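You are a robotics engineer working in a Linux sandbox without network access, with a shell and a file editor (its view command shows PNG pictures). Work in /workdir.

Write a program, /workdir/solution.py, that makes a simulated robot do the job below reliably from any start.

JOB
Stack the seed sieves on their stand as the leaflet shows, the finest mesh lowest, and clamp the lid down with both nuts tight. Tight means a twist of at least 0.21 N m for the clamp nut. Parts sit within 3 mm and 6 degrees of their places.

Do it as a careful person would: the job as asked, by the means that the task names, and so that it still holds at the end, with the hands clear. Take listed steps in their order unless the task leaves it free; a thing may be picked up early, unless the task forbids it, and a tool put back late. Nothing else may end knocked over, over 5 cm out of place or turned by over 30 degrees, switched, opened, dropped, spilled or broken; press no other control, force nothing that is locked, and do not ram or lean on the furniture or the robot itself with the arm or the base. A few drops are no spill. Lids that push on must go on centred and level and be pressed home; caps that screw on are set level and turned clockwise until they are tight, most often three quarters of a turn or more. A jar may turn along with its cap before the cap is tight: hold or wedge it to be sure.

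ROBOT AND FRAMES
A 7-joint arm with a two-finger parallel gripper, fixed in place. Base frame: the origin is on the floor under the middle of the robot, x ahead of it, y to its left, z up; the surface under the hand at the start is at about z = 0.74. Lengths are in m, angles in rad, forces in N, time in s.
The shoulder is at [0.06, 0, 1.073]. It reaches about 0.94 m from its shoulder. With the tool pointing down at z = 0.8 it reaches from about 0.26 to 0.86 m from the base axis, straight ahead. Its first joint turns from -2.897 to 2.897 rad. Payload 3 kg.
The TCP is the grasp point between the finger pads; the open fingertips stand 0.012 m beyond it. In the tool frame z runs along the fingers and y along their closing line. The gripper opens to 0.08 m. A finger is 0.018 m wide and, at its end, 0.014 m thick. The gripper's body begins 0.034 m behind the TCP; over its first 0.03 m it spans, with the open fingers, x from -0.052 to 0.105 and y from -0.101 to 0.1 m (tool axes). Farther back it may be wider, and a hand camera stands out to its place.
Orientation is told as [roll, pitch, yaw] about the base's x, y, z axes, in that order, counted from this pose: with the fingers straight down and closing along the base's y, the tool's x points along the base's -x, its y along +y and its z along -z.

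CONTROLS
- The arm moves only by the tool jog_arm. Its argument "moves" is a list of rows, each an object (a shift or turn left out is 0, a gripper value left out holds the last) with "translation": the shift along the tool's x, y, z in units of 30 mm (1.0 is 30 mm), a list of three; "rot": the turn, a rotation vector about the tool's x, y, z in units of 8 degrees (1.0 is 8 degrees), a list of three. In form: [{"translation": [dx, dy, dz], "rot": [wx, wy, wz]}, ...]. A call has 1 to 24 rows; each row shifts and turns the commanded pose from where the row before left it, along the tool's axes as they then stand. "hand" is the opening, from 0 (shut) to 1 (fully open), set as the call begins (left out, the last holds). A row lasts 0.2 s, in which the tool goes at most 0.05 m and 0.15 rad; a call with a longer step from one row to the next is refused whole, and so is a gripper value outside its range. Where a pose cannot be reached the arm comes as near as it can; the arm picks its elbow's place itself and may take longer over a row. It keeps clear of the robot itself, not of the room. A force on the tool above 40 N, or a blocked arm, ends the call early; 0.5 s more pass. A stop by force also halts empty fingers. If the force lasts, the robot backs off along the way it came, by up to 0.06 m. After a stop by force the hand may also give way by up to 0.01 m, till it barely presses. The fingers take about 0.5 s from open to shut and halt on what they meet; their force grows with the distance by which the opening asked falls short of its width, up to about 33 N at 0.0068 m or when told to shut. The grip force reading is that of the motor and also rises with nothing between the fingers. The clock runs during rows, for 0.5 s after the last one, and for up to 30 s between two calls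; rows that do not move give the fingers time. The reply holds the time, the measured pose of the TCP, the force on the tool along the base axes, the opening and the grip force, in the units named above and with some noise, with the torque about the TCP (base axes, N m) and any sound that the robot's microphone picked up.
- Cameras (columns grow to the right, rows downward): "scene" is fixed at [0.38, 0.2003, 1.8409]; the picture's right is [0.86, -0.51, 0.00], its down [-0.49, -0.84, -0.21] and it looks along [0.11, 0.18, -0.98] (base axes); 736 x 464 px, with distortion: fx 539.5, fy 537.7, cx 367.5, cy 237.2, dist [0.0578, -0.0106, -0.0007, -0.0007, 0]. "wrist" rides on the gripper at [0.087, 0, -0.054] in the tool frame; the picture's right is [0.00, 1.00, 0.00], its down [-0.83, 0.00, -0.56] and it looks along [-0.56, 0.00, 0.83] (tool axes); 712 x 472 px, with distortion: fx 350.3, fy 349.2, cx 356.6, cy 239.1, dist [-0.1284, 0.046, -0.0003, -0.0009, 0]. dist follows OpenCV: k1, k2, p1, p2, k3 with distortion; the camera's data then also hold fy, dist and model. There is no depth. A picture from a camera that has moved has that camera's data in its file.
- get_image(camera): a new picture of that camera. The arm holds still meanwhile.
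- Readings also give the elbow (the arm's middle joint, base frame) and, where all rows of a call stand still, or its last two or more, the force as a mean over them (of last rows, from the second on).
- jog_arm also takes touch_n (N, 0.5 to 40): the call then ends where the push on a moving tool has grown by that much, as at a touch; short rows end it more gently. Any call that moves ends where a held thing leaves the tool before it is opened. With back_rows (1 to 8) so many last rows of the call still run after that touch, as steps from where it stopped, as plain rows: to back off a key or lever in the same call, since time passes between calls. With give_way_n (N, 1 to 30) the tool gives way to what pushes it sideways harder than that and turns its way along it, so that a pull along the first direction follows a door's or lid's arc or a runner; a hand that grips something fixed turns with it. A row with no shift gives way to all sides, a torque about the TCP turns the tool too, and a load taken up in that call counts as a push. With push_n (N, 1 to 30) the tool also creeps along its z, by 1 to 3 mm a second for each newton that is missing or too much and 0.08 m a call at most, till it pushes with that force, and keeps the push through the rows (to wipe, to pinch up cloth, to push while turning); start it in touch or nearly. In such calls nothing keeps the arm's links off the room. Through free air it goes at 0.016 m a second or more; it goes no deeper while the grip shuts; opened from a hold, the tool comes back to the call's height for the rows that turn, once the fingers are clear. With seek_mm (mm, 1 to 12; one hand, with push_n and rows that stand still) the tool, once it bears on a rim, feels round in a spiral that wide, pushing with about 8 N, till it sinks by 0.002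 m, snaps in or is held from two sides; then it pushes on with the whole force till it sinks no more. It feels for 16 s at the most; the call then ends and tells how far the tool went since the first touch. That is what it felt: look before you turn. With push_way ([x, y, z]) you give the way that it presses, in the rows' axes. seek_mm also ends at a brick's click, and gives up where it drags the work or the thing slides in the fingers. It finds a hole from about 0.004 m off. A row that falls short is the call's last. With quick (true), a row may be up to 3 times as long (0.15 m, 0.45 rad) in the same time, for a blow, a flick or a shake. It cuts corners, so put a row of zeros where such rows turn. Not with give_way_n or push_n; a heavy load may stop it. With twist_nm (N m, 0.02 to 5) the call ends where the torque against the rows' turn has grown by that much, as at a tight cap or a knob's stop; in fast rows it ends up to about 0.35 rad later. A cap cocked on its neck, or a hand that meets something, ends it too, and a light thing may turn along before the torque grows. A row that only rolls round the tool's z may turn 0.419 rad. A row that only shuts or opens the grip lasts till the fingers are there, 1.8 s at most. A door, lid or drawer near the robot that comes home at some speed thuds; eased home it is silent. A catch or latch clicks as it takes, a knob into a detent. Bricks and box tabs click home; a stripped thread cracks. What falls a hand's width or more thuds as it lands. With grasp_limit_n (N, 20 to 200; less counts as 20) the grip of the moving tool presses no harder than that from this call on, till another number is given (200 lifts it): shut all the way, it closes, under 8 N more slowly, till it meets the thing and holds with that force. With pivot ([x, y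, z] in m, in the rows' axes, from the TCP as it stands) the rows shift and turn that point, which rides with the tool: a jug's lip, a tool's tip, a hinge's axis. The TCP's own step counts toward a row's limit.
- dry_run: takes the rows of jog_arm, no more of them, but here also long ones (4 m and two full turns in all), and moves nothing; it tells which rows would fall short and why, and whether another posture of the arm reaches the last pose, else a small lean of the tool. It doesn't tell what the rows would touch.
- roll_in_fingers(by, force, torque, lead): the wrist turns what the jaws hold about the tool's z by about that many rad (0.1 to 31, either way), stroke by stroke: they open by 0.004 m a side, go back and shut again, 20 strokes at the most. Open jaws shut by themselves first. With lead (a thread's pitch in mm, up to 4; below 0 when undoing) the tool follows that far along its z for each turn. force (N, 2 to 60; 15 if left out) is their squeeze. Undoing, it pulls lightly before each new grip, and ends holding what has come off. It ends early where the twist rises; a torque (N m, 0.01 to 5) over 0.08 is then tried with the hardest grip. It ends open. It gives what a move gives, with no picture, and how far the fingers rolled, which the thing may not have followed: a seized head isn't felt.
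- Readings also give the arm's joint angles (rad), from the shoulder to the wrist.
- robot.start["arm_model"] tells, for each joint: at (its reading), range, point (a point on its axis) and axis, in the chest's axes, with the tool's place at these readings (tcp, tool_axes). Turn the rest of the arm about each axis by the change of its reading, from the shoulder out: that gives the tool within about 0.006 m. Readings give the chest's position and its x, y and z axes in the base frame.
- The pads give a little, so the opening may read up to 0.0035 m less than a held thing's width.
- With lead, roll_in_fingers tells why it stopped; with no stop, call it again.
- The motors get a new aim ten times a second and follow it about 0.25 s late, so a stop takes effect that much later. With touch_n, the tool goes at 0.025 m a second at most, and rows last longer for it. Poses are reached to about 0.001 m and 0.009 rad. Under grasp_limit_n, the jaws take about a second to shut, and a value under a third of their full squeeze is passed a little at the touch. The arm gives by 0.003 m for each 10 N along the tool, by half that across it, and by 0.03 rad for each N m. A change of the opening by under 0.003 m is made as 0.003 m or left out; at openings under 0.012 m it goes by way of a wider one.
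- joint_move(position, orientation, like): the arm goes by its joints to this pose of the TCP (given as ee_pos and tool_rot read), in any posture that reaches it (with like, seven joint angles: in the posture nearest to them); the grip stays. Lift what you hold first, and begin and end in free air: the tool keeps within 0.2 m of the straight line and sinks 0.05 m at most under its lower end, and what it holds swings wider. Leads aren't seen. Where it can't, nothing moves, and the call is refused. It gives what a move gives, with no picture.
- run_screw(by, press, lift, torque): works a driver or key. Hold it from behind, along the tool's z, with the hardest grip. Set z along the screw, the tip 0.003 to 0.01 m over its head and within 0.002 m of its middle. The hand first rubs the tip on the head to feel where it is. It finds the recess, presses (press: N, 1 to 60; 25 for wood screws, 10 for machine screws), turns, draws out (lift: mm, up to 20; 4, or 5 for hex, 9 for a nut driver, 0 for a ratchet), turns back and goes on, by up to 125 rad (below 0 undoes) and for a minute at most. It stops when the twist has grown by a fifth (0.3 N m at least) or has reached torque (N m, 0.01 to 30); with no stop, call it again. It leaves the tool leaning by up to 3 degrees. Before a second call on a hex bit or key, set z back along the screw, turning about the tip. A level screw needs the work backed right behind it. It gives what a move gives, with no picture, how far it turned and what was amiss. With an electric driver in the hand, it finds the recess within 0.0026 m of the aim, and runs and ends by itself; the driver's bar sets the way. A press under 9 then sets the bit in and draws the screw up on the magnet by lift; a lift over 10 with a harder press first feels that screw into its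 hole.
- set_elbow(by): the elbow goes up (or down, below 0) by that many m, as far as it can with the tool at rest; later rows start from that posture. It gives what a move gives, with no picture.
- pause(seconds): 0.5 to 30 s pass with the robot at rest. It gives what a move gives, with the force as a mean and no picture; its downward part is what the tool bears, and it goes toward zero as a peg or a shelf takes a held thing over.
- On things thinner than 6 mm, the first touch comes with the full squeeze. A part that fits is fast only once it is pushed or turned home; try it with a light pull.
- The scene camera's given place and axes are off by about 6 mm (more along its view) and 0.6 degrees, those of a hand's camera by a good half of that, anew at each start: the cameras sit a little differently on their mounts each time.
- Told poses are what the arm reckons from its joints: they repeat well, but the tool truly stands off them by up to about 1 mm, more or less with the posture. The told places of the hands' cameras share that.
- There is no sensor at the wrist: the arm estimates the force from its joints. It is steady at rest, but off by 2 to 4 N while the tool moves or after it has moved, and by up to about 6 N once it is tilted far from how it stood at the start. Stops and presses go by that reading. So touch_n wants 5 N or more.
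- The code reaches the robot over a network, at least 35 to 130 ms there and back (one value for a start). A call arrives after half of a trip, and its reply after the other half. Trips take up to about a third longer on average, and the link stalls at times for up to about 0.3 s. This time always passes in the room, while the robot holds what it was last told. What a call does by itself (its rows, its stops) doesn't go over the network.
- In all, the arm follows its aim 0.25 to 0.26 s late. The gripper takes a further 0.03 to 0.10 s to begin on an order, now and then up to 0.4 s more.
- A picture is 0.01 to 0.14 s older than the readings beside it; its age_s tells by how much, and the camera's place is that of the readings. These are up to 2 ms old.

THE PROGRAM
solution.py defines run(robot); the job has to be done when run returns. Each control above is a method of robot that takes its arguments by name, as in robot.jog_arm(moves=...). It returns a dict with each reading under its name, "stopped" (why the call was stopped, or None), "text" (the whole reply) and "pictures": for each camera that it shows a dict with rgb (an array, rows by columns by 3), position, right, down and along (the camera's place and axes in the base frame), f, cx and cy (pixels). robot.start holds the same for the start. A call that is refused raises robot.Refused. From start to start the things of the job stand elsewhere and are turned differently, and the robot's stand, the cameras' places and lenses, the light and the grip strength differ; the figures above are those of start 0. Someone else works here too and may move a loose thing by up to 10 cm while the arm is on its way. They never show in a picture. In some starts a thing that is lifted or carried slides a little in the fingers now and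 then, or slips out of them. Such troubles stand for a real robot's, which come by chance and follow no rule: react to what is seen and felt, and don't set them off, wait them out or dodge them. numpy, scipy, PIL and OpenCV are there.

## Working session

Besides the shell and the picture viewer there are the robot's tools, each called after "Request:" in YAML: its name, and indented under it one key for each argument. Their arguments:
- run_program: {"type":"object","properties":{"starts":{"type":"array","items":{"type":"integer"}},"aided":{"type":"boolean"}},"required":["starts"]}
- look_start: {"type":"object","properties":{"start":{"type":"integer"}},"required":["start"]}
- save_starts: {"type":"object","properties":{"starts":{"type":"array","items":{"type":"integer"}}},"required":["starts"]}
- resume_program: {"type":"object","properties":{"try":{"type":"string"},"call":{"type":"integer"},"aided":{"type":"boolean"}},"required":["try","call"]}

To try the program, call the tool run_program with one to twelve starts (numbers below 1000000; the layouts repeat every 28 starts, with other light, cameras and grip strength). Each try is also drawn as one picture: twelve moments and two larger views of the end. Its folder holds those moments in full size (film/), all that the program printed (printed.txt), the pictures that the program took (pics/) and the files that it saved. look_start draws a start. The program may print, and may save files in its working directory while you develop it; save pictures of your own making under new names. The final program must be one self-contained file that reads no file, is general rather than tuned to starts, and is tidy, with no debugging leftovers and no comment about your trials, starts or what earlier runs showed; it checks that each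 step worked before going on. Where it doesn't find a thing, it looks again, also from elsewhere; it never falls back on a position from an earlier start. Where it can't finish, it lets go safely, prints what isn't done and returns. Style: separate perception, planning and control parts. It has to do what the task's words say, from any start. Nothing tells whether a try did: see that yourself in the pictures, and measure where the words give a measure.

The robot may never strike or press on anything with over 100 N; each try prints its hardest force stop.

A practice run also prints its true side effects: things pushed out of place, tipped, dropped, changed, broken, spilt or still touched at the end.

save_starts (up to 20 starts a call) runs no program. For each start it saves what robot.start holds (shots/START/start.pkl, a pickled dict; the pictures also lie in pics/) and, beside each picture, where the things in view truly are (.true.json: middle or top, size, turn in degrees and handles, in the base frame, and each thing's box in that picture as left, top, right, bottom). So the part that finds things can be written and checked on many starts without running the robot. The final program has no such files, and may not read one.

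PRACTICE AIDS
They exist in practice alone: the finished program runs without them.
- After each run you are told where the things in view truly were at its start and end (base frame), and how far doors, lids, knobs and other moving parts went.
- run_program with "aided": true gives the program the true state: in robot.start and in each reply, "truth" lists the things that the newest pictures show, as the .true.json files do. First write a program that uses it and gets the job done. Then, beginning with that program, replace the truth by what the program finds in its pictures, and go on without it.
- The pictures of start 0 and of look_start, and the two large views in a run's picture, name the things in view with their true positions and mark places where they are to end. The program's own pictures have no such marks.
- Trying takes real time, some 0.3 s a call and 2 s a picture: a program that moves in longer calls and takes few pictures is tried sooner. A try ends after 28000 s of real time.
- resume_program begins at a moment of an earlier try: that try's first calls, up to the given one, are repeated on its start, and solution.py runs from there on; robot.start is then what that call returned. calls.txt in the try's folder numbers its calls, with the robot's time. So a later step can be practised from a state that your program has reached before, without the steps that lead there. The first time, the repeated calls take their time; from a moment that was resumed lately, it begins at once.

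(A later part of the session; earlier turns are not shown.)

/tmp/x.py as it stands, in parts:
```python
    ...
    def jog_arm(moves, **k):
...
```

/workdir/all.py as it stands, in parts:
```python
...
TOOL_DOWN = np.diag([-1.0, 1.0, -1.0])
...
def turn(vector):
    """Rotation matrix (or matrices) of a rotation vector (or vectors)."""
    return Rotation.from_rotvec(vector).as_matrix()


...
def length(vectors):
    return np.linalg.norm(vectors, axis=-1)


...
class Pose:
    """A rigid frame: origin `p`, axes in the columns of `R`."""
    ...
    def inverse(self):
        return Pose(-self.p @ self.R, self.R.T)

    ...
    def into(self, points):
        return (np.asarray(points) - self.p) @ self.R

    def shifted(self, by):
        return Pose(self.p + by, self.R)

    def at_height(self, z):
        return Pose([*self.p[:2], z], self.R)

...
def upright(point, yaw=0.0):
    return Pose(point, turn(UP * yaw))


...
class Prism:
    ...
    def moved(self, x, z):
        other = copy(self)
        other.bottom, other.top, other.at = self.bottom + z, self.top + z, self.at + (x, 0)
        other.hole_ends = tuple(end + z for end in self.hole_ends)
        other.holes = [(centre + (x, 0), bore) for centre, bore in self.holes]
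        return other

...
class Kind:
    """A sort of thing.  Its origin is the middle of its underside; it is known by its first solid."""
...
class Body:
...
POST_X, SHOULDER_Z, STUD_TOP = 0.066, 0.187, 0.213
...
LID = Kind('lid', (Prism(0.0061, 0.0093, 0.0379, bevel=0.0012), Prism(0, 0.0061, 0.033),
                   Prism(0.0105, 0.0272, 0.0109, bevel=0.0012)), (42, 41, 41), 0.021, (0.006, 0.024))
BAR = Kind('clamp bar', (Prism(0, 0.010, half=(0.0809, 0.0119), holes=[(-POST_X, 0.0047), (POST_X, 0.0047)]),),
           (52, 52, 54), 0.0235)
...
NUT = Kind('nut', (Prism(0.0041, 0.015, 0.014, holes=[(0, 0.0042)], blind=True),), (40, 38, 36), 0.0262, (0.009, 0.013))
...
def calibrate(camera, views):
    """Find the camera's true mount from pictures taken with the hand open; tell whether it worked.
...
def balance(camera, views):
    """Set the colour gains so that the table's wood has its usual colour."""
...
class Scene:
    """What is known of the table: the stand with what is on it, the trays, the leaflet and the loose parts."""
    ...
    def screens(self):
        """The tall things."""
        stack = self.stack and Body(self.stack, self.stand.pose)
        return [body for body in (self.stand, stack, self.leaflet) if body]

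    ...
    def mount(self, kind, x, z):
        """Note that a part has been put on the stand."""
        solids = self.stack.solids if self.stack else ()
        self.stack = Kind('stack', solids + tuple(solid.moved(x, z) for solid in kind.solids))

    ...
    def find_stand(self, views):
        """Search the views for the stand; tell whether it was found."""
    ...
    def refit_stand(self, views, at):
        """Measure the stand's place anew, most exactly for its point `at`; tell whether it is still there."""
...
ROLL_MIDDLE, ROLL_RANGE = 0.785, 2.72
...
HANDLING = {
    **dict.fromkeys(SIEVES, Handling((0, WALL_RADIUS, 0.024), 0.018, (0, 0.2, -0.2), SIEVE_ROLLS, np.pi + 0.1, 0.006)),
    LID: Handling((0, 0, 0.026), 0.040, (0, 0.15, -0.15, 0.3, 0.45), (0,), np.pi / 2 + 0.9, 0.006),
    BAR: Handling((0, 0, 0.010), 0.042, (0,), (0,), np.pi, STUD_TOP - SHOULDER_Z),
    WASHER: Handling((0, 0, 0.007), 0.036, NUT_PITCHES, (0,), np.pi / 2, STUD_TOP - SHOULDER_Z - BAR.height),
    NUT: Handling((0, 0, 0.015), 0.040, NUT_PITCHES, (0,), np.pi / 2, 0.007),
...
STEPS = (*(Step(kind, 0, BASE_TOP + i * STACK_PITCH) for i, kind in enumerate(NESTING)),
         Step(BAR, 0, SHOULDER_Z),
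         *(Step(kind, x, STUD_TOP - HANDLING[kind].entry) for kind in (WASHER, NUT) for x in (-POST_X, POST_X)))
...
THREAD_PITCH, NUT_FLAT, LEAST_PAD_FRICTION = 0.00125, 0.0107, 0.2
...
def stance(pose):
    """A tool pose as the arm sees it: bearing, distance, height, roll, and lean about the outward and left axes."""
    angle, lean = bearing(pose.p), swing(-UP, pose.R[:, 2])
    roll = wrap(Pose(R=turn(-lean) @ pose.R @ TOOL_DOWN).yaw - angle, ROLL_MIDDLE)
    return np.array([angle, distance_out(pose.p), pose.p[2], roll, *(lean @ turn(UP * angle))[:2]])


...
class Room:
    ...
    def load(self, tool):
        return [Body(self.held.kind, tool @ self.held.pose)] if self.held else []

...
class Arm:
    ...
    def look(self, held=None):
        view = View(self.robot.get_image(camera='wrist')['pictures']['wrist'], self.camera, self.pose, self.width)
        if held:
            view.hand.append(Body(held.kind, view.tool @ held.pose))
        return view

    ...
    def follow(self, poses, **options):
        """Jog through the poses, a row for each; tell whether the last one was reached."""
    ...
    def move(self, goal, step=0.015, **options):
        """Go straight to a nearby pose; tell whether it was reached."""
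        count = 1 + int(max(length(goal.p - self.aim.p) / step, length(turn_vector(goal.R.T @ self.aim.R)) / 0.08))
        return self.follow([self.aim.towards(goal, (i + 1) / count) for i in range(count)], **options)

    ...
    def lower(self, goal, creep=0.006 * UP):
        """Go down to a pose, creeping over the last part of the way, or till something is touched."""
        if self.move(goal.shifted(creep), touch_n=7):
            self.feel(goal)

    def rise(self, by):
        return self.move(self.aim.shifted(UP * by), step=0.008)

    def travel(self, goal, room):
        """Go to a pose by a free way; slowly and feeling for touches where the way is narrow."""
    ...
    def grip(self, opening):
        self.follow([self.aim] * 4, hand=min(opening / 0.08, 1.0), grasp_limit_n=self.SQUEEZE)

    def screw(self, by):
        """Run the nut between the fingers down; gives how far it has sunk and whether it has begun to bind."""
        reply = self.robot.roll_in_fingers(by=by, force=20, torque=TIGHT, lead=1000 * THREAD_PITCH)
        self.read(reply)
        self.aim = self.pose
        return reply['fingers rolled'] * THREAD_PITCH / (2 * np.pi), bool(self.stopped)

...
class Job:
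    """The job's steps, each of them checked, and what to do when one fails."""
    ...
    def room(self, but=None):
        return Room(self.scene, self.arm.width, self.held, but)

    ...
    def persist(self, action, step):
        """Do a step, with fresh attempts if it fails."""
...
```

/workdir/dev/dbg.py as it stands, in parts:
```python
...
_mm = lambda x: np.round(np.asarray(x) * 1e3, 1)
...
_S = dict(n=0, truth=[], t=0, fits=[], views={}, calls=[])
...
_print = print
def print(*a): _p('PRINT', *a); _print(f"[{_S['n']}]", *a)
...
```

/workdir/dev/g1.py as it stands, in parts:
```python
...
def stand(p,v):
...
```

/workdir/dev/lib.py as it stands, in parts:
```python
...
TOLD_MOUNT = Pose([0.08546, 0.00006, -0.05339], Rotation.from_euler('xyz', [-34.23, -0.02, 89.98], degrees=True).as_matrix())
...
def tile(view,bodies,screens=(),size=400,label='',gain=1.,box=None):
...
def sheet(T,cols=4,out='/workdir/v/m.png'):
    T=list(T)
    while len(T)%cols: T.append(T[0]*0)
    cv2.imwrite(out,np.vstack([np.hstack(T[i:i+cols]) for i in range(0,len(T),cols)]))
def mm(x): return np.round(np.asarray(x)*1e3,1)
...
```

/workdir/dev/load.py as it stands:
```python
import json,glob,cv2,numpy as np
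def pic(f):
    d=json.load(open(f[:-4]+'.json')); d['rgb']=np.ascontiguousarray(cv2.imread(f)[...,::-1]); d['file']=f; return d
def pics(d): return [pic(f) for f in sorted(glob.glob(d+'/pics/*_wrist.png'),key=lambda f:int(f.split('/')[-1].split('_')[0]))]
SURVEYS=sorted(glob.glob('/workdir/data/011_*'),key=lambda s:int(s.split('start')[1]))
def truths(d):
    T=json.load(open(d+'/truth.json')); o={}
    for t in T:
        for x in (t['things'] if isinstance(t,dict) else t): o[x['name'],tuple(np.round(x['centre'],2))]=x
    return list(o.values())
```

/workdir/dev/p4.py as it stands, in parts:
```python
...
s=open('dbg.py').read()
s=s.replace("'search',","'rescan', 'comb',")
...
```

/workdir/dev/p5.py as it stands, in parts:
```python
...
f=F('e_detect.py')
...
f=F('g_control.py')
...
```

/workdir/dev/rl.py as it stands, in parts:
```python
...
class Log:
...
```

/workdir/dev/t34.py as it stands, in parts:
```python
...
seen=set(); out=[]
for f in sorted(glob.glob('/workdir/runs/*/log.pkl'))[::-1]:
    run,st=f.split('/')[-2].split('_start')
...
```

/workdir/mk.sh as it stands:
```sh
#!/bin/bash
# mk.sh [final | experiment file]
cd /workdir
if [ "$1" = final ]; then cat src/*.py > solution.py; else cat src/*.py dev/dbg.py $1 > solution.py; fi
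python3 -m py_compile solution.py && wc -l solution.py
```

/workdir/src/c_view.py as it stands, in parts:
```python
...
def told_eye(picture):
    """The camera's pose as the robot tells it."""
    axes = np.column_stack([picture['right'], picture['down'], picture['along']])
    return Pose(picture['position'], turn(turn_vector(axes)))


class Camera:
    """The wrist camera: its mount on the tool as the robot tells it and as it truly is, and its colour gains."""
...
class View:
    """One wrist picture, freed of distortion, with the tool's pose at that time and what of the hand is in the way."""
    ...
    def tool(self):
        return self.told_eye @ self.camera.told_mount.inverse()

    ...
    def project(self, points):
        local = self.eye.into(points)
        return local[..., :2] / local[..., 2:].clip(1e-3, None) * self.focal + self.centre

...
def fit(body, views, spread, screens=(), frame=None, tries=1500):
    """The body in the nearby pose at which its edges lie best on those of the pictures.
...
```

```bash
cd /workdir/dev && cat > up.py <<'EOF'
from lib import *
import json
class Run:
    def __init__(s,name):
        s.dir='/workdir/runs/'+name.replace('_','_start'); s.cam=Camera(TOLD_MOUNT); s.c={}
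        s.meta={int(f.split('/')[-1].split('_')[0]):json.load(open(f)) for f in glob.glob(s.dir+'/pics/*_wrist.json')}
        s.ns=sorted(s.meta)[1:]; s.tool={n:told_eye(s.meta[n])@TOLD_MOUNT.inverse() for n in s.ns}
        k=[i for i,n in enumerate(s.ns) if i and s.tool[n].p[2]<1.0][0]
        V=[s.view(n,.08) for n in s.ns[:k][-5:]]; balance(s.cam,V); calibrate(s.cam,V); s.sc=Scene(); s.sc.find_stand(V[1:]); s.V=V
    def view(s,n,w):
        p=dict(s.meta[n]); p['rgb']=cv2.imread(f'{s.dir}/pics/{n:03d}_wrist.png')[...,::-1]; v=View(p,s.cam,s.tool[n],w); v.n=n; v.rgb=p['rgb']; return v
    def groups(s):
        near=[length((s.tool[n].p-s.sc.stand.pose.p)[:2])<.045 and s.tool[n].p[2]<1.03 for n in s.ns]
        G=[]
        for i,n in enumerate(s.ns):
            if near[i]:
                if not near[i-1]: G.append([s.ns[i-1]])
                G[-1].append(n)
        return G
EOF
cat > t35.py <<'EOF'
from up import *
for name in sys.argv[1:]:
    R=Run(name); sc=R.sc; G=R.groups(); o=[]; rec=[]
    def off(i,V):
        place=STEPS[i].place(sc.stand); f=fit(Body(STEPS[i].kind,place),V,[.0015,.0015,.0005,0,0,0],sc.screens()); return mm(place.into(f.pose.p)[:2])
    if len(G)!=8: print(name,'groups',len(G)); continue
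    for i in range(7):
        a=R.view(G[i][-1],HANDLING[STEPS[i].kind].opening); b=R.view(G[i+1][0],STEPS[i+1].kind.grip)
        r=[]
        for v in (a,b):
            st=sc.stack; sc.mount(STEPS[i].kind,0,STEPS[i].z); sc.refit_stand([v],(0,0,STEPS[i].z+.03)); sc.stack=st; r.append(off(i,[v]))
        sc.mount(STEPS[i].kind,0,STEPS[i].z); o.append('%4.1f,%4.1f>%4.1f,%4.1f'%(*r[0],*r[1])); rec.append(r)
    V=[R.view(n,.04) for n in R.ns[-3:]]; sc.mount(BAR,0,SHOULDER_Z); sc.refit_stand(V,(0,0,.17)); sc.stack=Kind('s',tuple(x.moved(0,SHOULDER_Z) for x in BAR.solids))
    print(name,'|'.join(o),'END lid',off(6,V))
EOF
(python3 t35.py 036_{124..135} > /tmp/a.txt &  python3 t35.py 032_{112,113,115,116,117,118,119,120,121,122,123} > /tmp/b.txt; wait); cat /tmp/b.txt /tmp/a.txt
```

```text
032_112  0.1, 0.3> 0.1, 0.0|-0.9, 0.3>-0.8, 0.6|-0.5,-0.2>-0.3,-0.0|-0.6, 0.3> 0.1,-0.5| 0.2, 0.6> 0.6, 0.6|-0.3, 0.2> 0.0, 0.0|-0.3, 0.4> 0.0, 0.0 END lid [-0.4  0.4]
032_113  0.6, 0.1> 2.5,-1.4| 0.4, 0.8> 0.5, 0.9|-0.3, 0.6>-0.3, 0.6| 0.1, 0.2> 0.6,-0.5| 0.1, 0.1> 0.4, 0.2| 0.2,-0.5> 0.0, 0.0| 0.0,-0.4>-0.1,-0.2 END lid [-0.2 -0.5]
032_115 -0.2, 0.5>-0.4, 0.3|-0.9, 0.4>-0.7, 0.7| 0.3,-0.0> 0.3, 0.3|-0.1, 1.2> 0.6, 0.2|-0.5, 0.4>-0.3, 0.8|-0.2, 0.4> 0.0, 0.0|-0.2,-0.1>-0.3, 0.4 END lid [-0.3  1.9]
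032_116  0.3, 0.5> 2.7,-2.3| 0.5, 0.7> 0.4, 1.5| 1.0, 0.8> 1.3, 0.9|-0.2, 0.3> 0.5,-0.4|-0.2, 0.5> 0.3, 0.4|-0.4, 0.2> 0.0, 0.0| 0.4,-1.0> 0.4,-1.1 END lid [ 0.1 -0.7]
032_117 -0.2, 0.4>-0.3, 0.7|-0.4, 1.0>-0.2, 0.9|-0.3, 0.2>-0.4, 0.5| 0.5, 0.7> 0.8, 0.3| 0.1, 1.1> 0.7, 1.2| 0.1, 0.4> 0.0, 0.0| 0.0, 0.7> 0.0, 0.0 END lid [-0.4  0.5]
032_118 -0.4,-0.2>-0.6, 0.3|-0.6,-0.3>-0.4,-0.4| 0.1, 0.3> 0.3, 0.7|-0.8, 0.6>-0.2,-0.0|-0.1, 0.2> 0.6,-0.2|-0.1,-0.2> 0.0, 0.0| 0.0,-0.1> 0.0, 0.0 END lid [-0.4  0.3]
032_119 -0.0,-0.9> 0.1,-0.8| 0.4, 0.6> 0.7, 0.6|-0.1, 1.0>-0.3, 1.1|-0.2, 0.1> 0.7,-1.6|-0.0, 0.4> 0.6,-0.9| 0.4, 0.4> 0.0, 0.0|-0.1, 0.7>-0.5, 1.0 END lid [-0.3  0.7]
032_120 -0.6, 0.1> 2.7,-2.1| 0.8, 0.1> 0.7, 1.2| 0.8,-0.2> 1.3, 0.5| 0.7,-0.2> 1.0,-0.4| 0.2, 0.6> 0.6, 0.5| 0.5, 0.4> 0.0, 0.0| 0.2,-0.1> 0.0, 0.0 END lid [0.2 0.5]
032_121 -0.3, 0.4> 0.1, 0.1| 0.2, 0.2> 0.1, 0.7|-0.1,-0.8>-0.5,-0.1|-0.2, 1.3> 0.4, 0.1|-0.1, 0.1> 0.7,-0.5|-0.3, 1.0> 0.0, 0.0| 0.4, 0.7> 0.1, 0.9 END lid [0.6 1. ]
032_122 -0.6, 0.0>-0.3, 0.1|-0.6, 1.0>-0.3, 0.6|-0.2, 0.7> 0.3, 0.5|-0.7, 1.0> 0.1,-0.4|-0.4, 0.2> 0.0,-1.1|-1.5, 1.5> 0.0, 0.0|-0.2,-0.2>-0.4,-0.2 END lid [-0.8 -0.3]
032_123  0.6, 0.0> 0.0, 0.5| 0.1, 0.6> 0.3, 0.3|-0.0, 1.0> 0.0, 0.8|-0.4, 1.0> 0.2, 0.1|-0.5, 0.6>-0.1, 0.2| 0.3, 0.1> 0.0, 0.0| 0.3, 0.9> 0.0, 1.1 END lid [-0.4  0.8]
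036_124 -0.5,-0.0>-0.5,-0.2|-0.4,-0.0>-0.1, 0.4| 0.4, 0.9> 0.7, 1.3|-0.4, 0.6> 0.2,-0.1| 0.2, 0.5> 1.2,-1.1| 0.3, 0.8> 0.0, 0.0|-0.1, 0.4>-0.1, 0.3 END lid [0.  0.3]
036_125  0.5, 0.3> 0.7,-0.2| 0.5, 0.3> 0.6, 0.5|-0.6, 0.6>-0.7, 0.6| 0.2, 0.4> 0.6, 0.2| 0.0, 0.8> 0.5, 0.4|-0.1, 0.5> 0.0, 0.0|-0.3,-0.6> 0.0, 0.0 END lid [-0.4 -1.2]
036_126 -0.1, 0.4> 0.3, 0.5| 0.3, 0.9> 0.4, 1.0| 0.5,-0.2> 0.5, 0.0| 0.2, 0.7> 0.7,-0.0| 0.3, 1.0> 2.1, 1.1|-0.1, 0.8> 0.0, 0.0| 0.6, 0.7> 0.3, 1.0 END lid [0.4 0.4]
036_127  0.1,-0.7> 2.3,-0.9| 0.4,-0.3>-0.2, 1.5| 0.0, 0.0> 0.1, 0.6| 0.7, 0.6> 1.2,-0.2|-0.1, 0.7> 0.3, 1.1|-0.2, 0.2> 0.0, 0.0|-0.0, 0.1>-0.4, 0.1 END lid [-0.3 -0.8]
036_128 -0.3,-0.1> 0.2,-0.2|-0.5, 0.3>-0.3, 0.3|-0.1, 0.7> 0.3, 0.8|-0.1, 1.1> 0.6,-0.1|-0.0, 0.5> 0.4,-0.7| 0.2, 0.8> 0.0, 0.0|-0.6, 0.7>-0.8, 0.9 END lid [-0.5  0.1]
036_129 -0.3, 0.4> 1.1,-0.6|-0.6, 0.6>-1.1, 1.5|-0.1, 0.4> 0.1, 0.9|-0.4,-0.3>-0.0,-1.1|-0.3, 1.0> 0.2, 0.4|-0.6, 0.7> 0.0, 0.0|-0.2, 0.6> 0.0, 0.0 END lid [-0.7  1.2]
036_130  0.4, 0.4> 1.8,-0.7| 0.7, 0.3> 0.9, 0.5| 0.8, 0.1> 0.7, 0.5|-0.0, 1.0> 0.7, 0.2|-0.6, 1.1>-0.4, 3.1|-0.1, 0.3> 0.0, 0.0| 0.2,-0.0> 0.0, 0.0 END lid [ 0.4 -0.3]
036_131 -0.7,-0.2>-1.1, 1.6| 0.1,-0.2> 0.3,-0.2|-0.4, 0.4>-0.4, 0.9|-0.2, 0.5> 0.2, 0.2|-0.4, 0.1> 0.6,-0.4| 0.1, 0.4> 0.0, 0.0|-0.3, 0.1> 0.0, 0.0 END lid [-0.8  2. ]
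036_132 -0.4, 0.4>-0.7, 0.8|-0.5, 0.3>-0.3, 0.2|-0.4, 0.8>-0.4, 0.5| 0.2, 0.0> 0.8,-0.7| 0.0, 0.6> 0.8,-0.7|-0.2, 0.8> 0.0, 0.0|-0.1, 0.4>-0.4, 0.8 END lid [-0.4  0.3]
036_133 -0.3, 0.8>-0.3, 0.9|-0.9, 0.3>-0.6, 0.2|-0.3,-0.1> 0.0,-0.3|-0.1,-0.4> 0.5,-1.4|-0.5, 0.7> 0.2, 1.3|-0.5, 0.2> 0.0, 0.0|-0.1, 0.1> 0.0, 0.0 END lid [-2.1  0.4]
036_134  0.2, 0.4> 0.6, 0.5| 0.5, 0.8> 0.7, 0.8|-0.0, 0.9> 0.0, 0.7| 0.4, 0.7> 1.2,-0.5|-0.2, 1.0> 0.6,-0.2| 0.3, 0.6> 0.0, 0.0| 0.2,-0.3> 0.1, 0.1 END lid [0.4 0.6]
036_135 -0.2, 0.7>-0.6, 0.9|-0.8, 0.3>-0.8, 0.5| 0.2, 0.5> 0.3, 0.8|-0.2, 1.4> 0.3, 0.6|-0.3, 0.6> 0.1, 1.1| 0.0, 0.1> 0.0, 0.0|-0.1,-0.0> 0.0, 0.0 END lid [-0.3  0.1]
```

```bash
cd /workdir/dev && cat > t36.py <<'EOF'
from up import *
for name in sys.argv[1:]:
    R=Run(name); sc=R.sc; G=R.groups(); o=[]
    for i in range(7): sc.mount(STEPS[i].kind,0,STEPS[i].z)
    lidstack=sc.stack; sc.mount(BAR,0,SHOULDER_Z); full=sc.stack; bar=Kind('s',tuple(x.moved(0,SHOULDER_Z) for x in BAR.solids))
    for n in R.ns:
        q=sc.stand.pose.into(R.tool[n].p)
        if n<G[6][-1] or length(q[:2])>.1 or q[2]>.3: continue
        if G[6][-1]<n<G[-1][-1]: continue
        v=R.view(n,.03); on=n>=G[-1][-1]; sc.stack=full if on else lidstack
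        sc.refit_stand([v],(0,0,.18)); place=STEPS[6].place(sc.stand)
        f=fit(Body(LID,place),[v],[.0015,.0015,.0003,0,0,0],[sc.stand]+[Body(bar,sc.stand.pose)]*on)
        o.append('%d%s(%.1f,%.1f)'%(n,'LMR'[int(round(q[0]/.066))+1],*mm(place.into(f.pose.p)[:2])))
    print(name,' '.join(o)); print('  rolls at',[l.split()[0] for l in open(R.dir+'/calls.txt') if 'roll' in l])
EOF
(python3 t36.py 036_{131,133,125} > /tmp/a.txt &  python3 t36.py 032_115 036_129 032_121 > /tmp/b.txt; wait); cat /tmp/a.txt /tmp/b.txt
```

```text
036_131 249M(-0.4,0.2) 311M(-0.6,-0.2) 333L(-0.7,-0.1) 336L(-0.6,0.4) 341L(-0.8,0.3) 359R(-0.6,-0.0) 363R(-0.6,0.3) 366R(-0.6,0.2) 372R(-0.6,0.0) 393L(-0.8,-0.1) 395L(-0.7,0.2) 398L(-0.6,0.2) 401L(-0.7,0.3) 406L(-0.4,0.1) 409L(-0.5,0.2) 419L(-0.8,0.3) 429L(-0.6,2.1) 439L(-0.5,2.0) 455L(-1.1,1.5) 472R(-0.6,1.7) 475R(-0.7,2.1) 480R(-0.8,2.2) 483R(-0.7,2.1) 494R(-0.8,2.3) 505R(-0.6,2.0) 514R(-0.4,1.9) 528R(-0.4,1.7) 535L(-0.9,2.0) 543L(-1.1,2.1)
  rolls at ['370', '379', '388', '440', '450', '460']
036_133 247M(-0.1,0.1) 274M(-0.5,0.1) 296L(-0.6,0.0) 299L(-0.3,0.2) 304L(-0.5,0.2) 324R(-0.4,0.0) 327R(-0.5,0.3) 333R(-0.7,0.1) 360L(1.2,0.8) 362L(-0.5,0.1) 368L(-0.4,0.0) 372L(-0.4,0.1) 383L(-1.0,0.1) 394L(-1.4,-0.1) 406L(-1.5,0.0) 418L(-1.7,0.1) 441R(-2.3,0.6) 443R(-1.3,0.2) 448R(-1.2,0.4) 453R(-1.3,0.1) 465R(-1.6,0.0) 477R(-1.6,0.2) 487R(-1.5,0.3) 504R(-1.6,0.5) 511L(-2.1,0.4) 524L(-2.2,0.5)
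  rolls at ['335', '345', '355', '411', '422', '433']
036_125 243M(-0.4,-0.5) 271M(-0.7,-0.6) 292L(-0.7,-0.6) 297L(-0.5,-0.3) 302L(-0.6,-0.5) 320R(-0.4,-0.5) 323R(-0.7,-0.2) 328R(-0.7,-0.2) 348L(-0.8,-0.7) 350L(-0.7,-0.5) 355L(-0.7,-0.4) 359L(-0.7,-0.4) 372L(-0.7,-0.4) 385L(-0.6,-0.7) 398L(-0.6,-0.5) 411L(-0.8,-0.7) 435R(-1.2,0.3) 438R(-0.4,-0.6) 444R(-0.4,-0.5) 449R(-0.2,-0.5) 462R(-0.3,-0.4) 475R(-0.2,-0.6) 488R(-0.2,-0.5) 505R(-1.7,-2.5) 513L(-0.8,-1.3) 527L(-0.7,-0.5)
  rolls at ['323', '335', '347', '408', '420', '432']
032_115 248M(-0.2,0.0) 276M(-0.1,0.2) 297L(-0.4,0.1) 301L(-0.3,0.3) 304L(-0.4,0.1) 307L(-0.4,0.1) 310L(-0.5,-0.0) 315L(-0.4,0.2) 334R(-0.2,0.3) 337R(-0.3,0.4) 343R(-0.3,0.4) 362L(-0.4,0.2) 365L(-0.3,0.3) 370L(-0.2,0.3) 373L(-0.3,0.2) 384L(-0.3,0.5) 395L(-0.1,2.2) 407L(-0.3,1.9) 417L(-0.4,1.7) 435R(0.1,2.3) 437R(-0.3,2.5) 442R(-0.2,2.4) 445R(-0.2,2.2) 456R(-0.1,2.6) 467R(-0.0,2.4) 479R(0.0,2.3) 495R(0.1,2.2) 502L(-0.4,2.1) 512L(-0.4,2.1)
  rolls at ['336', '346', '356', '404', '414', '424']
036_129 282M(-0.3,0.5) 309M(-0.2,0.4) 329L(-0.4,0.2) 332L(-0.4,0.6) 338L(-0.4,0.5) 358R(-0.1,0.3) 361R(-0.4,0.7) 366R(-0.4,0.6) 388L(-0.4,0.2) 391L(-0.5,0.5) 397L(-0.3,0.6) 400L(-0.3,0.7) 412L(-0.3,1.1) 424L(-0.4,1.2) 435L(-0.7,1.3) 447L(-0.7,0.9) 470R(-0.9,2.3) 473R(-0.4,1.2) 478R(-0.6,0.9) 482R(-0.4,1.0) 494R(-0.4,1.0) 506R(-0.3,1.3) 516R(-0.4,1.3) 529R(-0.4,1.2) 534L(-1.0,1.3) 546L(-0.8,1.2)
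  rolls at ['360', '371', '382', '438', '449', '460']
032_121 250M(0.3,0.6) 278M(0.2,0.7) 299L(-0.0,0.5) 303L(0.1,0.9) 308L(0.1,0.8) 326R(0.3,0.7) 330R(0.2,0.6) 335R(0.5,0.7) 353L(0.4,0.5) 355L(0.4,0.7) 361L(0.7,0.7) 365L(0.6,0.8) 376L(0.6,0.7) 387L(0.6,0.7) 398L(0.5,0.5) 409L(0.3,0.6) 429R(1.0,1.0) 432R(0.7,0.8) 437R(0.8,0.6) 440R(0.7,0.7) 453R(0.8,0.7) 464R(0.9,0.8) 477R(0.9,0.8) 489R(0.6,0.8) 496L(0.3,0.9) 508L(0.5,1.1)
  rolls at ['327', '337', '347', '398', '410', '420']
```

```bash
cd /workdir/dev && cat > t37.py <<'EOF'
from up import *
out={}
for name in sys.argv[2:]:
    R=Run(name); sc=R.sc; G=R.groups(); o=[]
    for i in range(8): sc.mount(STEPS[i].kind,0,STEPS[i].z)
    bar=Kind('s',tuple(x.moved(0,SHOULDER_Z) for x in BAR.solids))
    C=[l.split()[-1] for l in open(R.dir+'/calls.txt')]; k=0; pre=[]
    for c in C:
        if c=='get_image': k+=1
        if 'roll' in c: pre.append(k-1)
    assert k==len(R.ns),(k,len(R.ns))
    def meas(n):
        v=R.view(n,.037); sc.refit_stand([v],(-POST_X,0,.2)); sc.refit_stand([v],(-POST_X,0,.2)); place=STEPS[6].place(sc.stand)
        f=fit(Body(LID,place),[v],[.0015,.0015,.0003,0,0,0],[sc.stand,Body(bar,sc.stand.pose)])
        return sc.stand.pose,place.into(f.pose.p)[:2],(sc.stand.pose.into(v.tool.p)-(-POST_X,0,0))
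    for i in pre[:3]:
        a,b=meas(R.ns[i]),meas(R.ns[i+1]); d=a[0].into(b[0].out((-POST_X,0,0)))-(-POST_X,0,0)
        o.append('t(%4.1f,%4.1f) s(%4.1f,%4.1f) L(%4.1f,%4.1f)'%(*mm(a[2][:2]),*mm(d[:2]),*mm(b[1]-a[1])))
    print(name[4:],' | '.join(o))
EOF
(python3 t37.py a 036_{124..135} > /tmp/a.txt &  python3 t37.py b 032_{112,113,115,116,117,118,119,120,121,122,123} > /tmp/b.txt; wait); cat /tmp/b.txt /tmp/a.txt; python3 - <<'EOF'
from rl import *
L=Log('035_114')
for n,c,k,d in L.calls:
    if c=='roll_in_fingers':
        p=L.calls[n-2][3]; print(n,round(d['time']-p['time']),mm(p['ee_pos']),p['tool_rot'],mm(d['ee_pos']),d['tool_rot'],d['fingers rolled'],d['width'])
print(d['text'] if 0 else [d for n,c,k,d in L.calls if c=='roll_in_fingers'][0]['text'][-400:])
EOF
```

```text
112 t( 0.0,-0.6) s( 0.1,-0.6) L(-0.0, 0.3) | t( 0.1, 0.3) s(-0.1, 1.0) L(-0.1,-0.5) | t(-0.1,-0.6) s(-0.0,-0.2) L( 0.0, 0.0)
113 t(-0.2, 0.4) s(-0.2,-0.3) L( 0.1, 0.1) | t( 0.3, 0.4) s( 0.3, 0.3) L(-0.0,-0.2) | t(-0.4,-0.4) s(-0.2, 0.2) L( 0.0,-0.1)
115 t(-0.3,-0.2) s(-0.3,-0.7) L( 0.0, 0.4) | t( 0.5, 0.5) s( 0.1, 0.6) L( 0.2, 1.6) | t( 0.2,-0.8) s(-0.1,-0.1) L(-0.1,-0.2)
116 t(-0.0,-0.2) s( 0.2,-0.1) L( 0.1, 0.1) | t(-0.0, 0.4) s( 0.1, 0.2) L(-0.0,-0.2) | t(-0.1,-0.3) s(-0.3, 0.4) L( 0.0,-0.1)
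117 t( 0.2,-0.4) s(-0.2,-0.2) L( 0.2, 0.2) | t( 0.2,-0.4) s( 0.0,-0.0) L( 0.2, 0.0) | t( 0.2, 0.0) s( 0.2, 0.1) L(-0.1,-0.1)
118 t(-0.2, 0.3) s( 0.0,-0.4) L(-0.1, 0.2) | t(-0.1, 0.4) s( 0.1, 0.5) L(-0.0,-0.6) | t(-0.0,-0.3) s(-0.2,-0.2) L( 0.0, 0.1)
119 t( 0.0,-0.4) s( 0.1, 0.1) L(-0.1, 0.1) | t(-0.4,-0.5) s( 0.1, 0.1) L(-0.2, 0.1) | t(-0.2, 0.3) s( 0.0, 0.3) L( 0.1,-0.1)
120 t( 0.6, 0.0) s(-0.3,-0.7) L(-0.0, 0.3) | t( 0.2, 0.7) s( 0.1, 0.6) L(-0.1,-0.2) | t(-0.3, 0.7) s(-0.0,-0.5) L( 0.0, 0.2)
121 t( 0.2, 0.8) s(-0.2, 0.5) L( 0.0,-0.1) | t(-0.2, 0.3) s(-0.1, 0.2) L(-0.0,-0.1) | t(-0.1,-0.5) s( 0.0, 0.0) L(-0.0,-0.1)
122 t( 0.1, 0.1) s(-0.2,-0.3) L( 0.2, 0.0) | t(-0.2, 0.1) s( 0.1, 0.4) L(-0.0,-0.1) | t(-0.5,-0.6) s(-0.1, 0.1) L(-0.1,-0.0)
123 t( 0.3, 0.3) s(-0.1,-0.3) L( 0.2, 0.1) | t( 0.4, 0.9) s( 0.1, 0.1) L(-0.1,-0.4) | t(-0.2,-0.4) s(-0.1, 0.3) L( 0.0,-0.1)
124 t(-0.0, 0.0) s(-0.0,-0.1) L(-0.1, 0.0) | t( 0.6,-0.1) s( 0.1, 0.5) L( 0.0,-0.4) | t( 0.3,-0.6) s( 0.0,-0.1) L(-0.0, 0.1)
125 t( 0.4, 0.3) s(-0.3,-0.6) L(-0.0, 0.1) | t( 0.0, 0.6) s(-0.2, 0.2) L( 0.1,-0.2) | t( 0.2,-0.1) s(-0.0,-0.5) L(-0.1, 0.3)
126 t(-0.1,-0.0) s( 0.2,-0.2) L( 0.1, 0.1) | t( 0.2, 0.6) s(-0.1, 0.5) L(-0.1,-0.5) | t(-0.0,-0.7) s(-0.1, 0.5) L( 0.1,-0.1)
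127 t( 0.2, 0.5) s(-0.0,-0.4) L(-0.2, 0.1) | t(-0.3, 0.5) s(-0.0,-0.0) L(-0.0,-0.2) | t(-0.3,-0.7) s(-0.8,-0.1) L(-0.4,-1.0)
128 t( 0.3,-0.3) s(-0.2,-0.2) L(-0.0,-0.3) | t(-0.2,-0.1) s( 0.1, 0.3) L( 0.1,-0.0) | t( 0.3,-0.3) s(-0.1,-0.5) L(-0.1,-0.1)
129 t( 0.2, 0.5) s( 0.0,-0.3) L(-0.0, 0.4) | t(-0.1, 0.7) s( 0.1, 0.1) L(-0.1, 0.2) | t(-0.5, 0.2) s(-0.1, 0.5) L(-0.2, 0.0)
130 t( 0.0, 0.1) s(-0.2,-0.4) L( 0.0, 0.4) | t( 0.3, 0.4) s(-0.1, 0.4) L( 0.1,-0.2) | t( 0.5,-0.6) s(-0.2, 0.1) L(-0.2,-0.2)
131 t( 0.2,-1.1) s( 0.1, 0.1) L(-0.3, 0.1) | t(-1.0,-0.4) s(-0.0, 0.4) L( 0.2, 1.6) | t( 0.5,-1.4) s( 0.0, 0.3) L( 0.1,-0.0)
132 t( 0.1,-0.0) s(-0.1, 0.0) L( 0.0,-0.0) | t( 0.2, 0.3) s(-0.2, 0.2) L(-0.1,-0.2) | t(-0.3,-0.2) s( 0.2, 0.3) L( 0.0,-0.1)
133 t(-0.9,-0.3) s(-0.2,-0.1) L(-0.3, 0.3) | t(-0.1,-0.3) s( 0.1, 0.3) L(-0.4,-0.3) | t( 0.3,-0.1) s(-0.1, 0.0) L(-0.1, 0.2)
134 t( 0.6, 0.2) s(-0.3, 0.0) L(-0.1, 0.1) | t( 0.5,-0.3) s(-0.0, 0.1) L( 0.1, 0.0) | t( 0.7,-0.1) s( 0.2,-0.2) L( 0.0, 0.1)
135 t( 0.1,-0.5) s(-0.2,-0.1) L(-0.1, 0.2) | t(-0.4, 0.6) s( 0.0, 0.0) L(-0.1,-0.2) | t( 0.1, 0.6) s(-0.3,-0.4) L(-0.2,-0.1)
338 63 [376.9 477.7 959.9] [-0.004, 0.002, 0.857] [377.4 478.2 955.8] [0.003, 0.004, -0.719] 17.279 0.0424
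350 63 [376.4 478.  956.8] [0.0, -0.002, 0.855] [377.  478.4 952.7] [0.009, -0.005, -0.728] 17.279 0.0425
362 26 [376.7 477.9 954.1] [0.0, 0.003, 0.859] [377.1 478.  953.5] [0.0, 0.007, 1.092] 3.229 0.0426
424 63 [476.3 391.3 960.5] [0.0, 0.0, 0.852] [476.8 391.  957.8] [0.0, -0.003, -1.073] 17.628 0.0426
436 63 [476.6 390.8 957. ] [0.002, 0.0, 0.85] [476.4 391.6 953.8] [0.007, -0.005, -1.072] 17.628 0.0423
448 26 [476.8 391.1 954.3] [0.001, 0.002, 0.852] [476.8 390.6 954.4] [0.0, -0.003, 1.991] 2.548 0.0416
, 0.4782, 0.9558]
tool_rot: [0.003, 0.004, -0.719]
ft_force: [0.2, 0.4, -0.9]
mean force: [0.15, 0.43, -0.91]
torque: [0.11, -0.02, 0.05]
width: 0.0424
grasp_force: 0.1
joint angles: [0.796, 0.218, 0.192, 2.107, -0.052, 0.815, 1.738]
elbow: [0.1519, 0.117, 1.3639]
chest position: [0.0001, -0.0, 1.073]
chest axes: [[1.0, 0.0, 0.0], [0.0, 1.0, 0.0], [0.0, 0.0, 1.0]]
fingers rolled: 17.279
strokes: 7
```

```bash
cd /workdir && cat > dev/jolt.py <<'EOF'

def experiment(robot):
    job = Job(robot); job.persist(job.survey, 'x'); arm, sc = job.arm, job.scene
    while job.to_do[0][0] == job.place: job.persist(*job.to_do[0]); job.to_do.pop(0)
    step = STEPS[-2]; how = HANDLING[NUT]; z = [step.z]
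    bar = Kind('s', tuple(x.moved(0, SHOULDER_Z) for x in BAR.solids))
    def hold(): return upright([step.x, 0, z[0]], how.facing) @ Pose(how.point, TOOL_DOWN)
    def lid():
        arm.travel((sc.stand.pose @ hold()).at_height(1.0), job.room()); arm.grip(how.opening)
        v = arm.look(); sc.refit_stand([v], (step.x, 0, z[0])); place = STEPS[6].place(sc.stand)
        f = fit(Body(LID, place), [v], [.0015, .0015, .0003, 0, 0, 0], [sc.stand, Body(bar, sc.stand.pose)])
        return _mm(place.into(f.pose.p)[:2]), _mm(sc.stand.pose.out((step.x, 0, 0)) @ S0.R)[:2]
    def own(sign, n):
        arm.move(arm.aim @ Pose(R=turn([0, 0, stance(arm.aim)[3] - ROLL_MIDDLE])))
        def spin(by, lead):
            k = int(np.ceil(abs(by) / (0.149 if lead else 0.3)))
            arm.follow([arm.aim @ Pose([0, 0, lead * by * (i + 1) / k / 2 / np.pi], turn([0, 0, by * (i + 1) / k])) for i in range(k)])
        spin(-sign * 0.75 * np.pi, 0)
        for i in range(n):
            arm.grip(0); spin(sign * 1.5 * np.pi, THREAD_PITCH); arm.grip(0.036)
            if i < n - 1: spin(-sign * 1.5 * np.pi, 0)
        z[0] -= sign * n * 0.75 * THREAD_PITCH
    S0 = sc.stand.pose; a = lid(); _print('start', a[0], 'call', _S['n']); first = True
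    for off in [(0, 0), (0, 0), (0, 0), (0, 0), (.7, 0), (-.7, 0), (0, .7), (0, -.7), (1.3, 0), (-1.3, 0), (0, 1.3), (0, -1.3), (2, 0), (-2, 0), (0, 2), (0, -2)]:
        o = []
        for mode in (0, 1):
            arm.lower(sc.stand.pose @ hold().shifted(np.r_[off, 0] / 1e3))
            e = _mm(sc.stand.pose.into(arm.pose.p) - hold().p)[:2]
            if mode: own(-1, 3)
            else: z[0] -= arm.screw(18 if first else 14.8)[0]; first = False
            arm.rise(0.04); b = lid(); o.append('e(%4.1f,%4.1f) L(%4.1f,%4.1f) s(%4.1f,%4.1f)' % (*e, *(b[0] - a[0]), *(b[1] - a[1]))); a = b
        _print(off, 'roll', o[0], 'own', o[1], 'lid', a[0])
EOF
./mk.sh dev/jolt.py
```

```text
1834 solution.py
```

Request:
run_program:
  starts: [115]
  aided: true

```text
start 115: the program ran to its end; ended at 2823 s after 971 calls; force stops 0; side effects: none; picture: runs/037_start115/film.png
truly, at the start (base frame, m): sieve stand middle [0.562, 0.38, 0.846], turned -63.0 degrees; catch pan middle [0.558, 0.569, 0.76], turned -58.0 degrees; blue sieve middle [0.334, 0.7, 0.76], turned -12.0 degrees; green sieve middle [0.502, 0.658, 0.76], turned -58.0 degrees; yellow sieve middle [0.472, 0.496, 0.76], turned 109.0 degrees; orange sieve middle [0.447, 0.748, 0.76], turned -58.0 degrees; red sieve middle [0.409, 0.601, 0.76], turned -58.0 degrees; sieve lid middle [0.685, 0.247, 0.758], turned 69.0 degrees; clamp bar middle [0.707, 0.079, 0.758], turned -58.0 degrees; steel washer middle [0.78, 0.113, 0.754], turned -58.0 degrees; steel washer middle [0.811, 0.062, 0.754], turned -58.0 degrees; clamp nut middle [0.787, 0.204, 0.752], turned -132.0 degrees; clamp nut middle [0.835, 0.176, 0.752], turned 108.0 degrees
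truly, at the end (base frame, m): sieve stand middle [0.553, 0.391, 0.846], turned -62.0 degrees; catch pan middle [0.554, 0.391, 0.771], turned -13.0 degrees; blue sieve middle [0.554, 0.391, 0.795], turned -63.0 degrees; green sieve middle [0.554, 0.391, 0.819], turned -19.0 degrees; yellow sieve middle [0.555, 0.391, 0.843], turned 117.0 degrees; orange sieve middle [0.555, 0.392, 0.867], turned -105.0 degrees; red sieve middle [0.556, 0.391, 0.891], turned -102.0 degrees; sieve lid middle [0.556, 0.392, 0.913], turned -175.0 degrees; clamp bar middle [0.553, 0.39, 0.932], turned -62.0 degrees; steel washer middle [0.584, 0.332, 0.938], turned -47.0 degrees; steel washer middle [0.523, 0.449, 0.938], turned -40.0 degrees; clamp nut middle [0.523, 0.449, 0.951], turned -68.0 degrees; clamp nut middle [0.835, 0.176, 0.752], turned 108.0 degrees; sieve tray middle [0.456, 0.629, 0.744], turned -58.0 degrees; sieve leaflet middle [0.875, 0.489, 0.873], turned -53.0 degrees; clamp parts tray middle [0.744, 0.161, 0.746], turned -58.0 degrees
[77] Attempt 1 to place the green sieve: the green sieve does not lie where it was seen.
start [0.1 0.4] call 376
(0, 0) roll e(-0.6, 0.1) L( 0.0, 0.2) s( 0.0,-0.2) own e( 0.1, 0.1) L(-0.1, 0.0) s( 0.2,-0.2) lid [0.  0.6]
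(0, 0) roll e( 0.1,-0.1) L( 0.1,-0.1) s(-0.3, 0.2) own e(-0.4,-0.3) L( 0.0, 0.4) s( 0.0,-0.3) lid [0.1 0.9]
(0, 0) roll e( 0.1,-0.4) L( 0.0,-0.2) s( 0.1, 0.2) own e(-0.0, 0.2) L( 0.1, 0.2) s( 0.0,-0.1) lid [0.2 0.9]
(0, 0) roll e( 0.0,-0.1) L(-0.1, 0.0) s( 0.0,-0.1) own e(-0.4,-0.1) L( 0.0, 0.0) s(-0.2, 0.0) lid [0.1 0.9]
(0.7, 0) roll e( 0.8,-0.2) L( 0.1, 0.0) s( 0.1,-0.3) own e( 0.6,-0.1) L( 0.0,-0.1) s(-0.1,-0.1) lid [0.2 0.8]
(-0.7, 0) roll e(-0.5,-0.3) L(-0.1, 0.1) s( 0.1,-0.2) own e(-0.8,-0.0) L( 0.0,-0.1) s( 0.1, 0.2) lid [0.1 0.8]
(0, 0.7) roll e(-0.1, 0.6) L( 0.0,-0.1) s(-0.2, 0.1) own e(-0.2, 0.4) L( 0.1, 1.1) s( 0.0, 0.1) lid [0.2 1.8]
(0, -0.7) roll e( 0.1,-0.6) L(-0.1,-0.1) s( 0.0,-0.3) own e( 0.2,-0.3) L( 0.1, 0.1) s( 0.0,-0.1) lid [0.2 1.8]
(1.3, 0) roll e( 1.1,-0.1) L( 0.0,-0.1) s(-0.1, 0.1) own e( 1.4,-0.2) L(-0.1, 0.5) s(-2.3, 0.5) lid [0.1 2.2]
(-1.3, 0) roll e(-1.0,-0.1) L(-0.3,-0.3) s(-0.4, 0.4) own e(-0.9,-0.0) L( 0.0,-0.1) s( 0.0, 0.1) lid [-0.2  1.8]
(0, 1.3) roll e(-0.4, 1.9) L(-0.1,-0.1) s(-0.1, 0.1) own e( 0.2, 1.0) L( 0.1, 0.4) s(-0.2, 0.5) lid [-0.2  2.1]
(0, -1.3) roll e( 0.2,-1.4) L( 0.0,-0.1) s( 0.3, 0.0) own e(-0.4,-1.7) L( 0.1,-0.2) s(-0.8,-1.2) lid [-0.1  1.8]
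(2, 0) roll e( 1.9, 0.0) L( 0.0, 0.3) s(-0.1,-0.6) own e( 2.0, 0.1) L( 0.2, 0.2) s(-6.4,-0.2) lid [0.1 2.3]
(-2, 0) roll e(-2.3,-0.2) L(-0.2,-0.1) s(-0.2, 0.4) own e(-2.5,-0.0) L( 0.1, 0.7) s(-0.9,-1.0) lid [0.  2.9]
(0, 2) roll e( 0.2, 1.6) L( 0.2, 0.0) s( 0.0, 0.3) own e( 0.4, 1.9) L( 0.0, 0.1) s(-0.4, 0.3) lid [0.2 3. ]
(0, -2) roll e( 0.5,-2.2) L( 0.0,-0.4) s(-0.1, 0.6) own e( 0.8,-1.8) L( 0.1,-0.5) s(-1.1,-1.4) lid [0.3 2.1]
```

```bash
cd /workdir && for r in 032_start115 036_start131 036_start133 036_start127 036_start124 032_start112 032_start121; do echo -n "$r: "; awk '/roll/{printf "%s:%.1f ", $1, $2-p} {p=$2}' runs/$r/calls.txt; echo; done; cd dev; python3 - <<'EOF'
from up import *
T=[]
for name,ns in (('032_115',(373,384,395,407)),('036_131',(409,419,429,439))):
    R=Run(name); sc=R.sc
    for i in range(8): sc.mount(STEPS[i].kind,0,STEPS[i].z)
    for n in ns:
        v=R.view(n,.04); c=v.project(sc.stand.pose.out((-POST_X,0,.205)))
        T.append(tile(v,[],size=320,gain=2,box=[c-70,c+70],label=f'{name} {n}')); print(n,mm(sc.stand.pose.into(v.tool.p)),round(stance(v.tool)[3],2))
sheet(T,4)
EOF
```

```text
032_start115: 336:60.9 346:61.4 356:25.8 404:60.9 414:61.1 424:24.3 
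036_start131: 370:60.3 379:61.7 388:24.8 440:61.5 450:61.6 460:26.2 
036_start133: 335:61.9 345:61.2 355:24.3 411:61.5 422:61.9 433:24.4 
036_start127: 361:61.2 371:60.7 381:26.4 435:61.5 447:61.6 459:25.5 
036_start124: 349:60.3 359:60.2 369:24.4 426:62.1 436:62.5 446:26.0 
032_start112: 323:61.4 333:61.5 343:25.0 400:61.4 410:61.1 420:25.9 
032_start121: 327:61.3 337:61.1 347:25.2 398:61.0 410:61.1 420:24.7 
373 [-66.2  -0.3 261.3] -0.27
384 [-65.7  -0.6 257.8] -0.27
395 [-65.8  -0.8 254.9] -0.27
407 [-66.3  -0.6 255.7] -0.27
409 [-66.3  -1.2 261.7] -0.19
419 [-67.4  -0.4 257.7] -0.19
429 [-65.8  -0.8 254.9] -0.19
439 [-66.6  -0.4 255.3] -0.19
```

View /workdir/v/m.png

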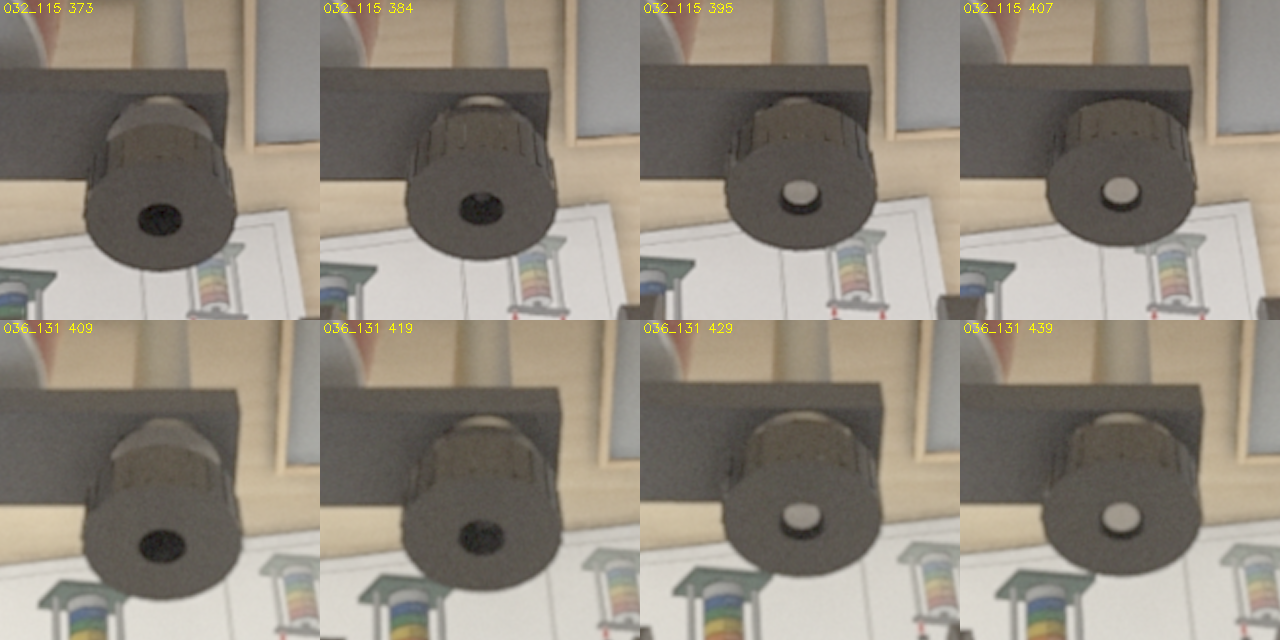

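```bash
cd /workdir && sed -n 336,347p runs/032_start115/calls.txt | tr '\n' ';'; cat > solution.py <<'EOF'
def run(robot):
    def show(tag):
        T = robot.get_image(camera='wrist')['truth']; T = T['things'] if isinstance(T, dict) else T
        print(tag, [(x['name'][-5:], *x['centre'][:2]) for x in T if x['name'] in ('sieve stand', 'sieve lid', 'red sieve')])
    show('before')
    r = robot.roll_in_fingers(by=18, force=20, torque=0.21, lead=1.25); print(r['fingers rolled'], r['tool_rot'], r['joint angles'][6])
    robot.jog_arm(moves=[{'translation': [0, 0, -0.25]}] * 6)
    show('after')
EOF
```

```text
336 595.2 s roll_in_fingers;337 597.0 s jog_arm;338 598.1 s jog_arm;339 601.5 s jog_arm;340 602.5 s joint_move;341 603.9 s jog_arm;342 605.2 s jog_arm;343 605.3 s get_image;344 607.5 s jog_arm;345 608.8 s jog_arm;346 670.2 s roll_in_fingers;347 672.0 s jog_arm;
```

Request:
resume_program:
  try: "032_start115"
  call: 345
  aided: true

```text
start 115: the program ran to its end; ended at 672 s after 4 calls; force stops 0; side effects: none; picture: runs/038_start115/film.png
truly, at the start (base frame, m): sieve stand middle [0.562, 0.38, 0.846], turned -63.0 degrees; catch pan middle [0.558, 0.569, 0.76], turned -58.0 degrees; blue sieve middle [0.334, 0.7, 0.76], turned -12.0 degrees; green sieve middle [0.502, 0.658, 0.76], turned -58.0 degrees; yellow sieve middle [0.472, 0.496, 0.76], turned 109.0 degrees; orange sieve middle [0.447, 0.748, 0.76], turned -58.0 degrees; red sieve middle [0.409, 0.601, 0.76], turned -58.0 degrees; sieve lid middle [0.685, 0.247, 0.758], turned 69.0 degrees; clamp bar middle [0.707, 0.079, 0.758], turned -58.0 degrees; steel washer middle [0.78, 0.113, 0.754], turned -58.0 degrees; steel washer middle [0.811, 0.062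, 0.754], turned -58.0 degrees; clamp nut middle [0.787, 0.204, 0.752], turned -132.0 degrees; clamp nut middle [0.835, 0.176, 0.752], turned 108.0 degrees
truly, at the end (base frame, m): sieve stand middle [0.562, 0.38, 0.846], turned -63.0 degrees; catch pan middle [0.562, 0.381, 0.771], turned -13.0 degrees; blue sieve middle [0.562, 0.381, 0.795], turned -63.0 degrees; green sieve middle [0.563, 0.38, 0.819], turned -98.0 degrees; yellow sieve middle [0.562, 0.381, 0.843], turned 116.0 degrees; orange sieve middle [0.562, 0.381, 0.867], turned -105.0 degrees; red sieve middle [0.562, 0.381, 0.891], turned -102.0 degrees; sieve lid middle [0.562, 0.381, 0.913], turned 84.0 degrees; clamp bar middle [0.562, 0.38, 0.932], turned -63.0 degrees; steel washer middle [0.592, 0.322, 0.938], turned -50.0 degrees; steel washer middle [0.532, 0.439, 0.938], turned -55.0 degrees; clamp nut middle [0.532, 0.439, 0.947], turned 51.0 degrees; clamp nut middle [0.835, 0.176, 0.752], turned 108.0 degrees; sieve tray middle [0.456, 0.629, 0.744], turned -58.0 degrees; sieve leaflet middle [0.875, 0.489, 0.873], turned -53.0 degrees; clamp parts tray middle [0.744, 0.161, 0.746], turned -58.0 degrees
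before [('stand', 0.562, 0.38), ('sieve', 0.562, 0.381), ('e lid', 0.562, 0.381)]
17.279 [-0.012, -0.007, -1.101] 1.845
after [('stand', 0.562, 0.38), ('sieve', 0.562, 0.381), ('e lid', 0.562, 0.381)]
```

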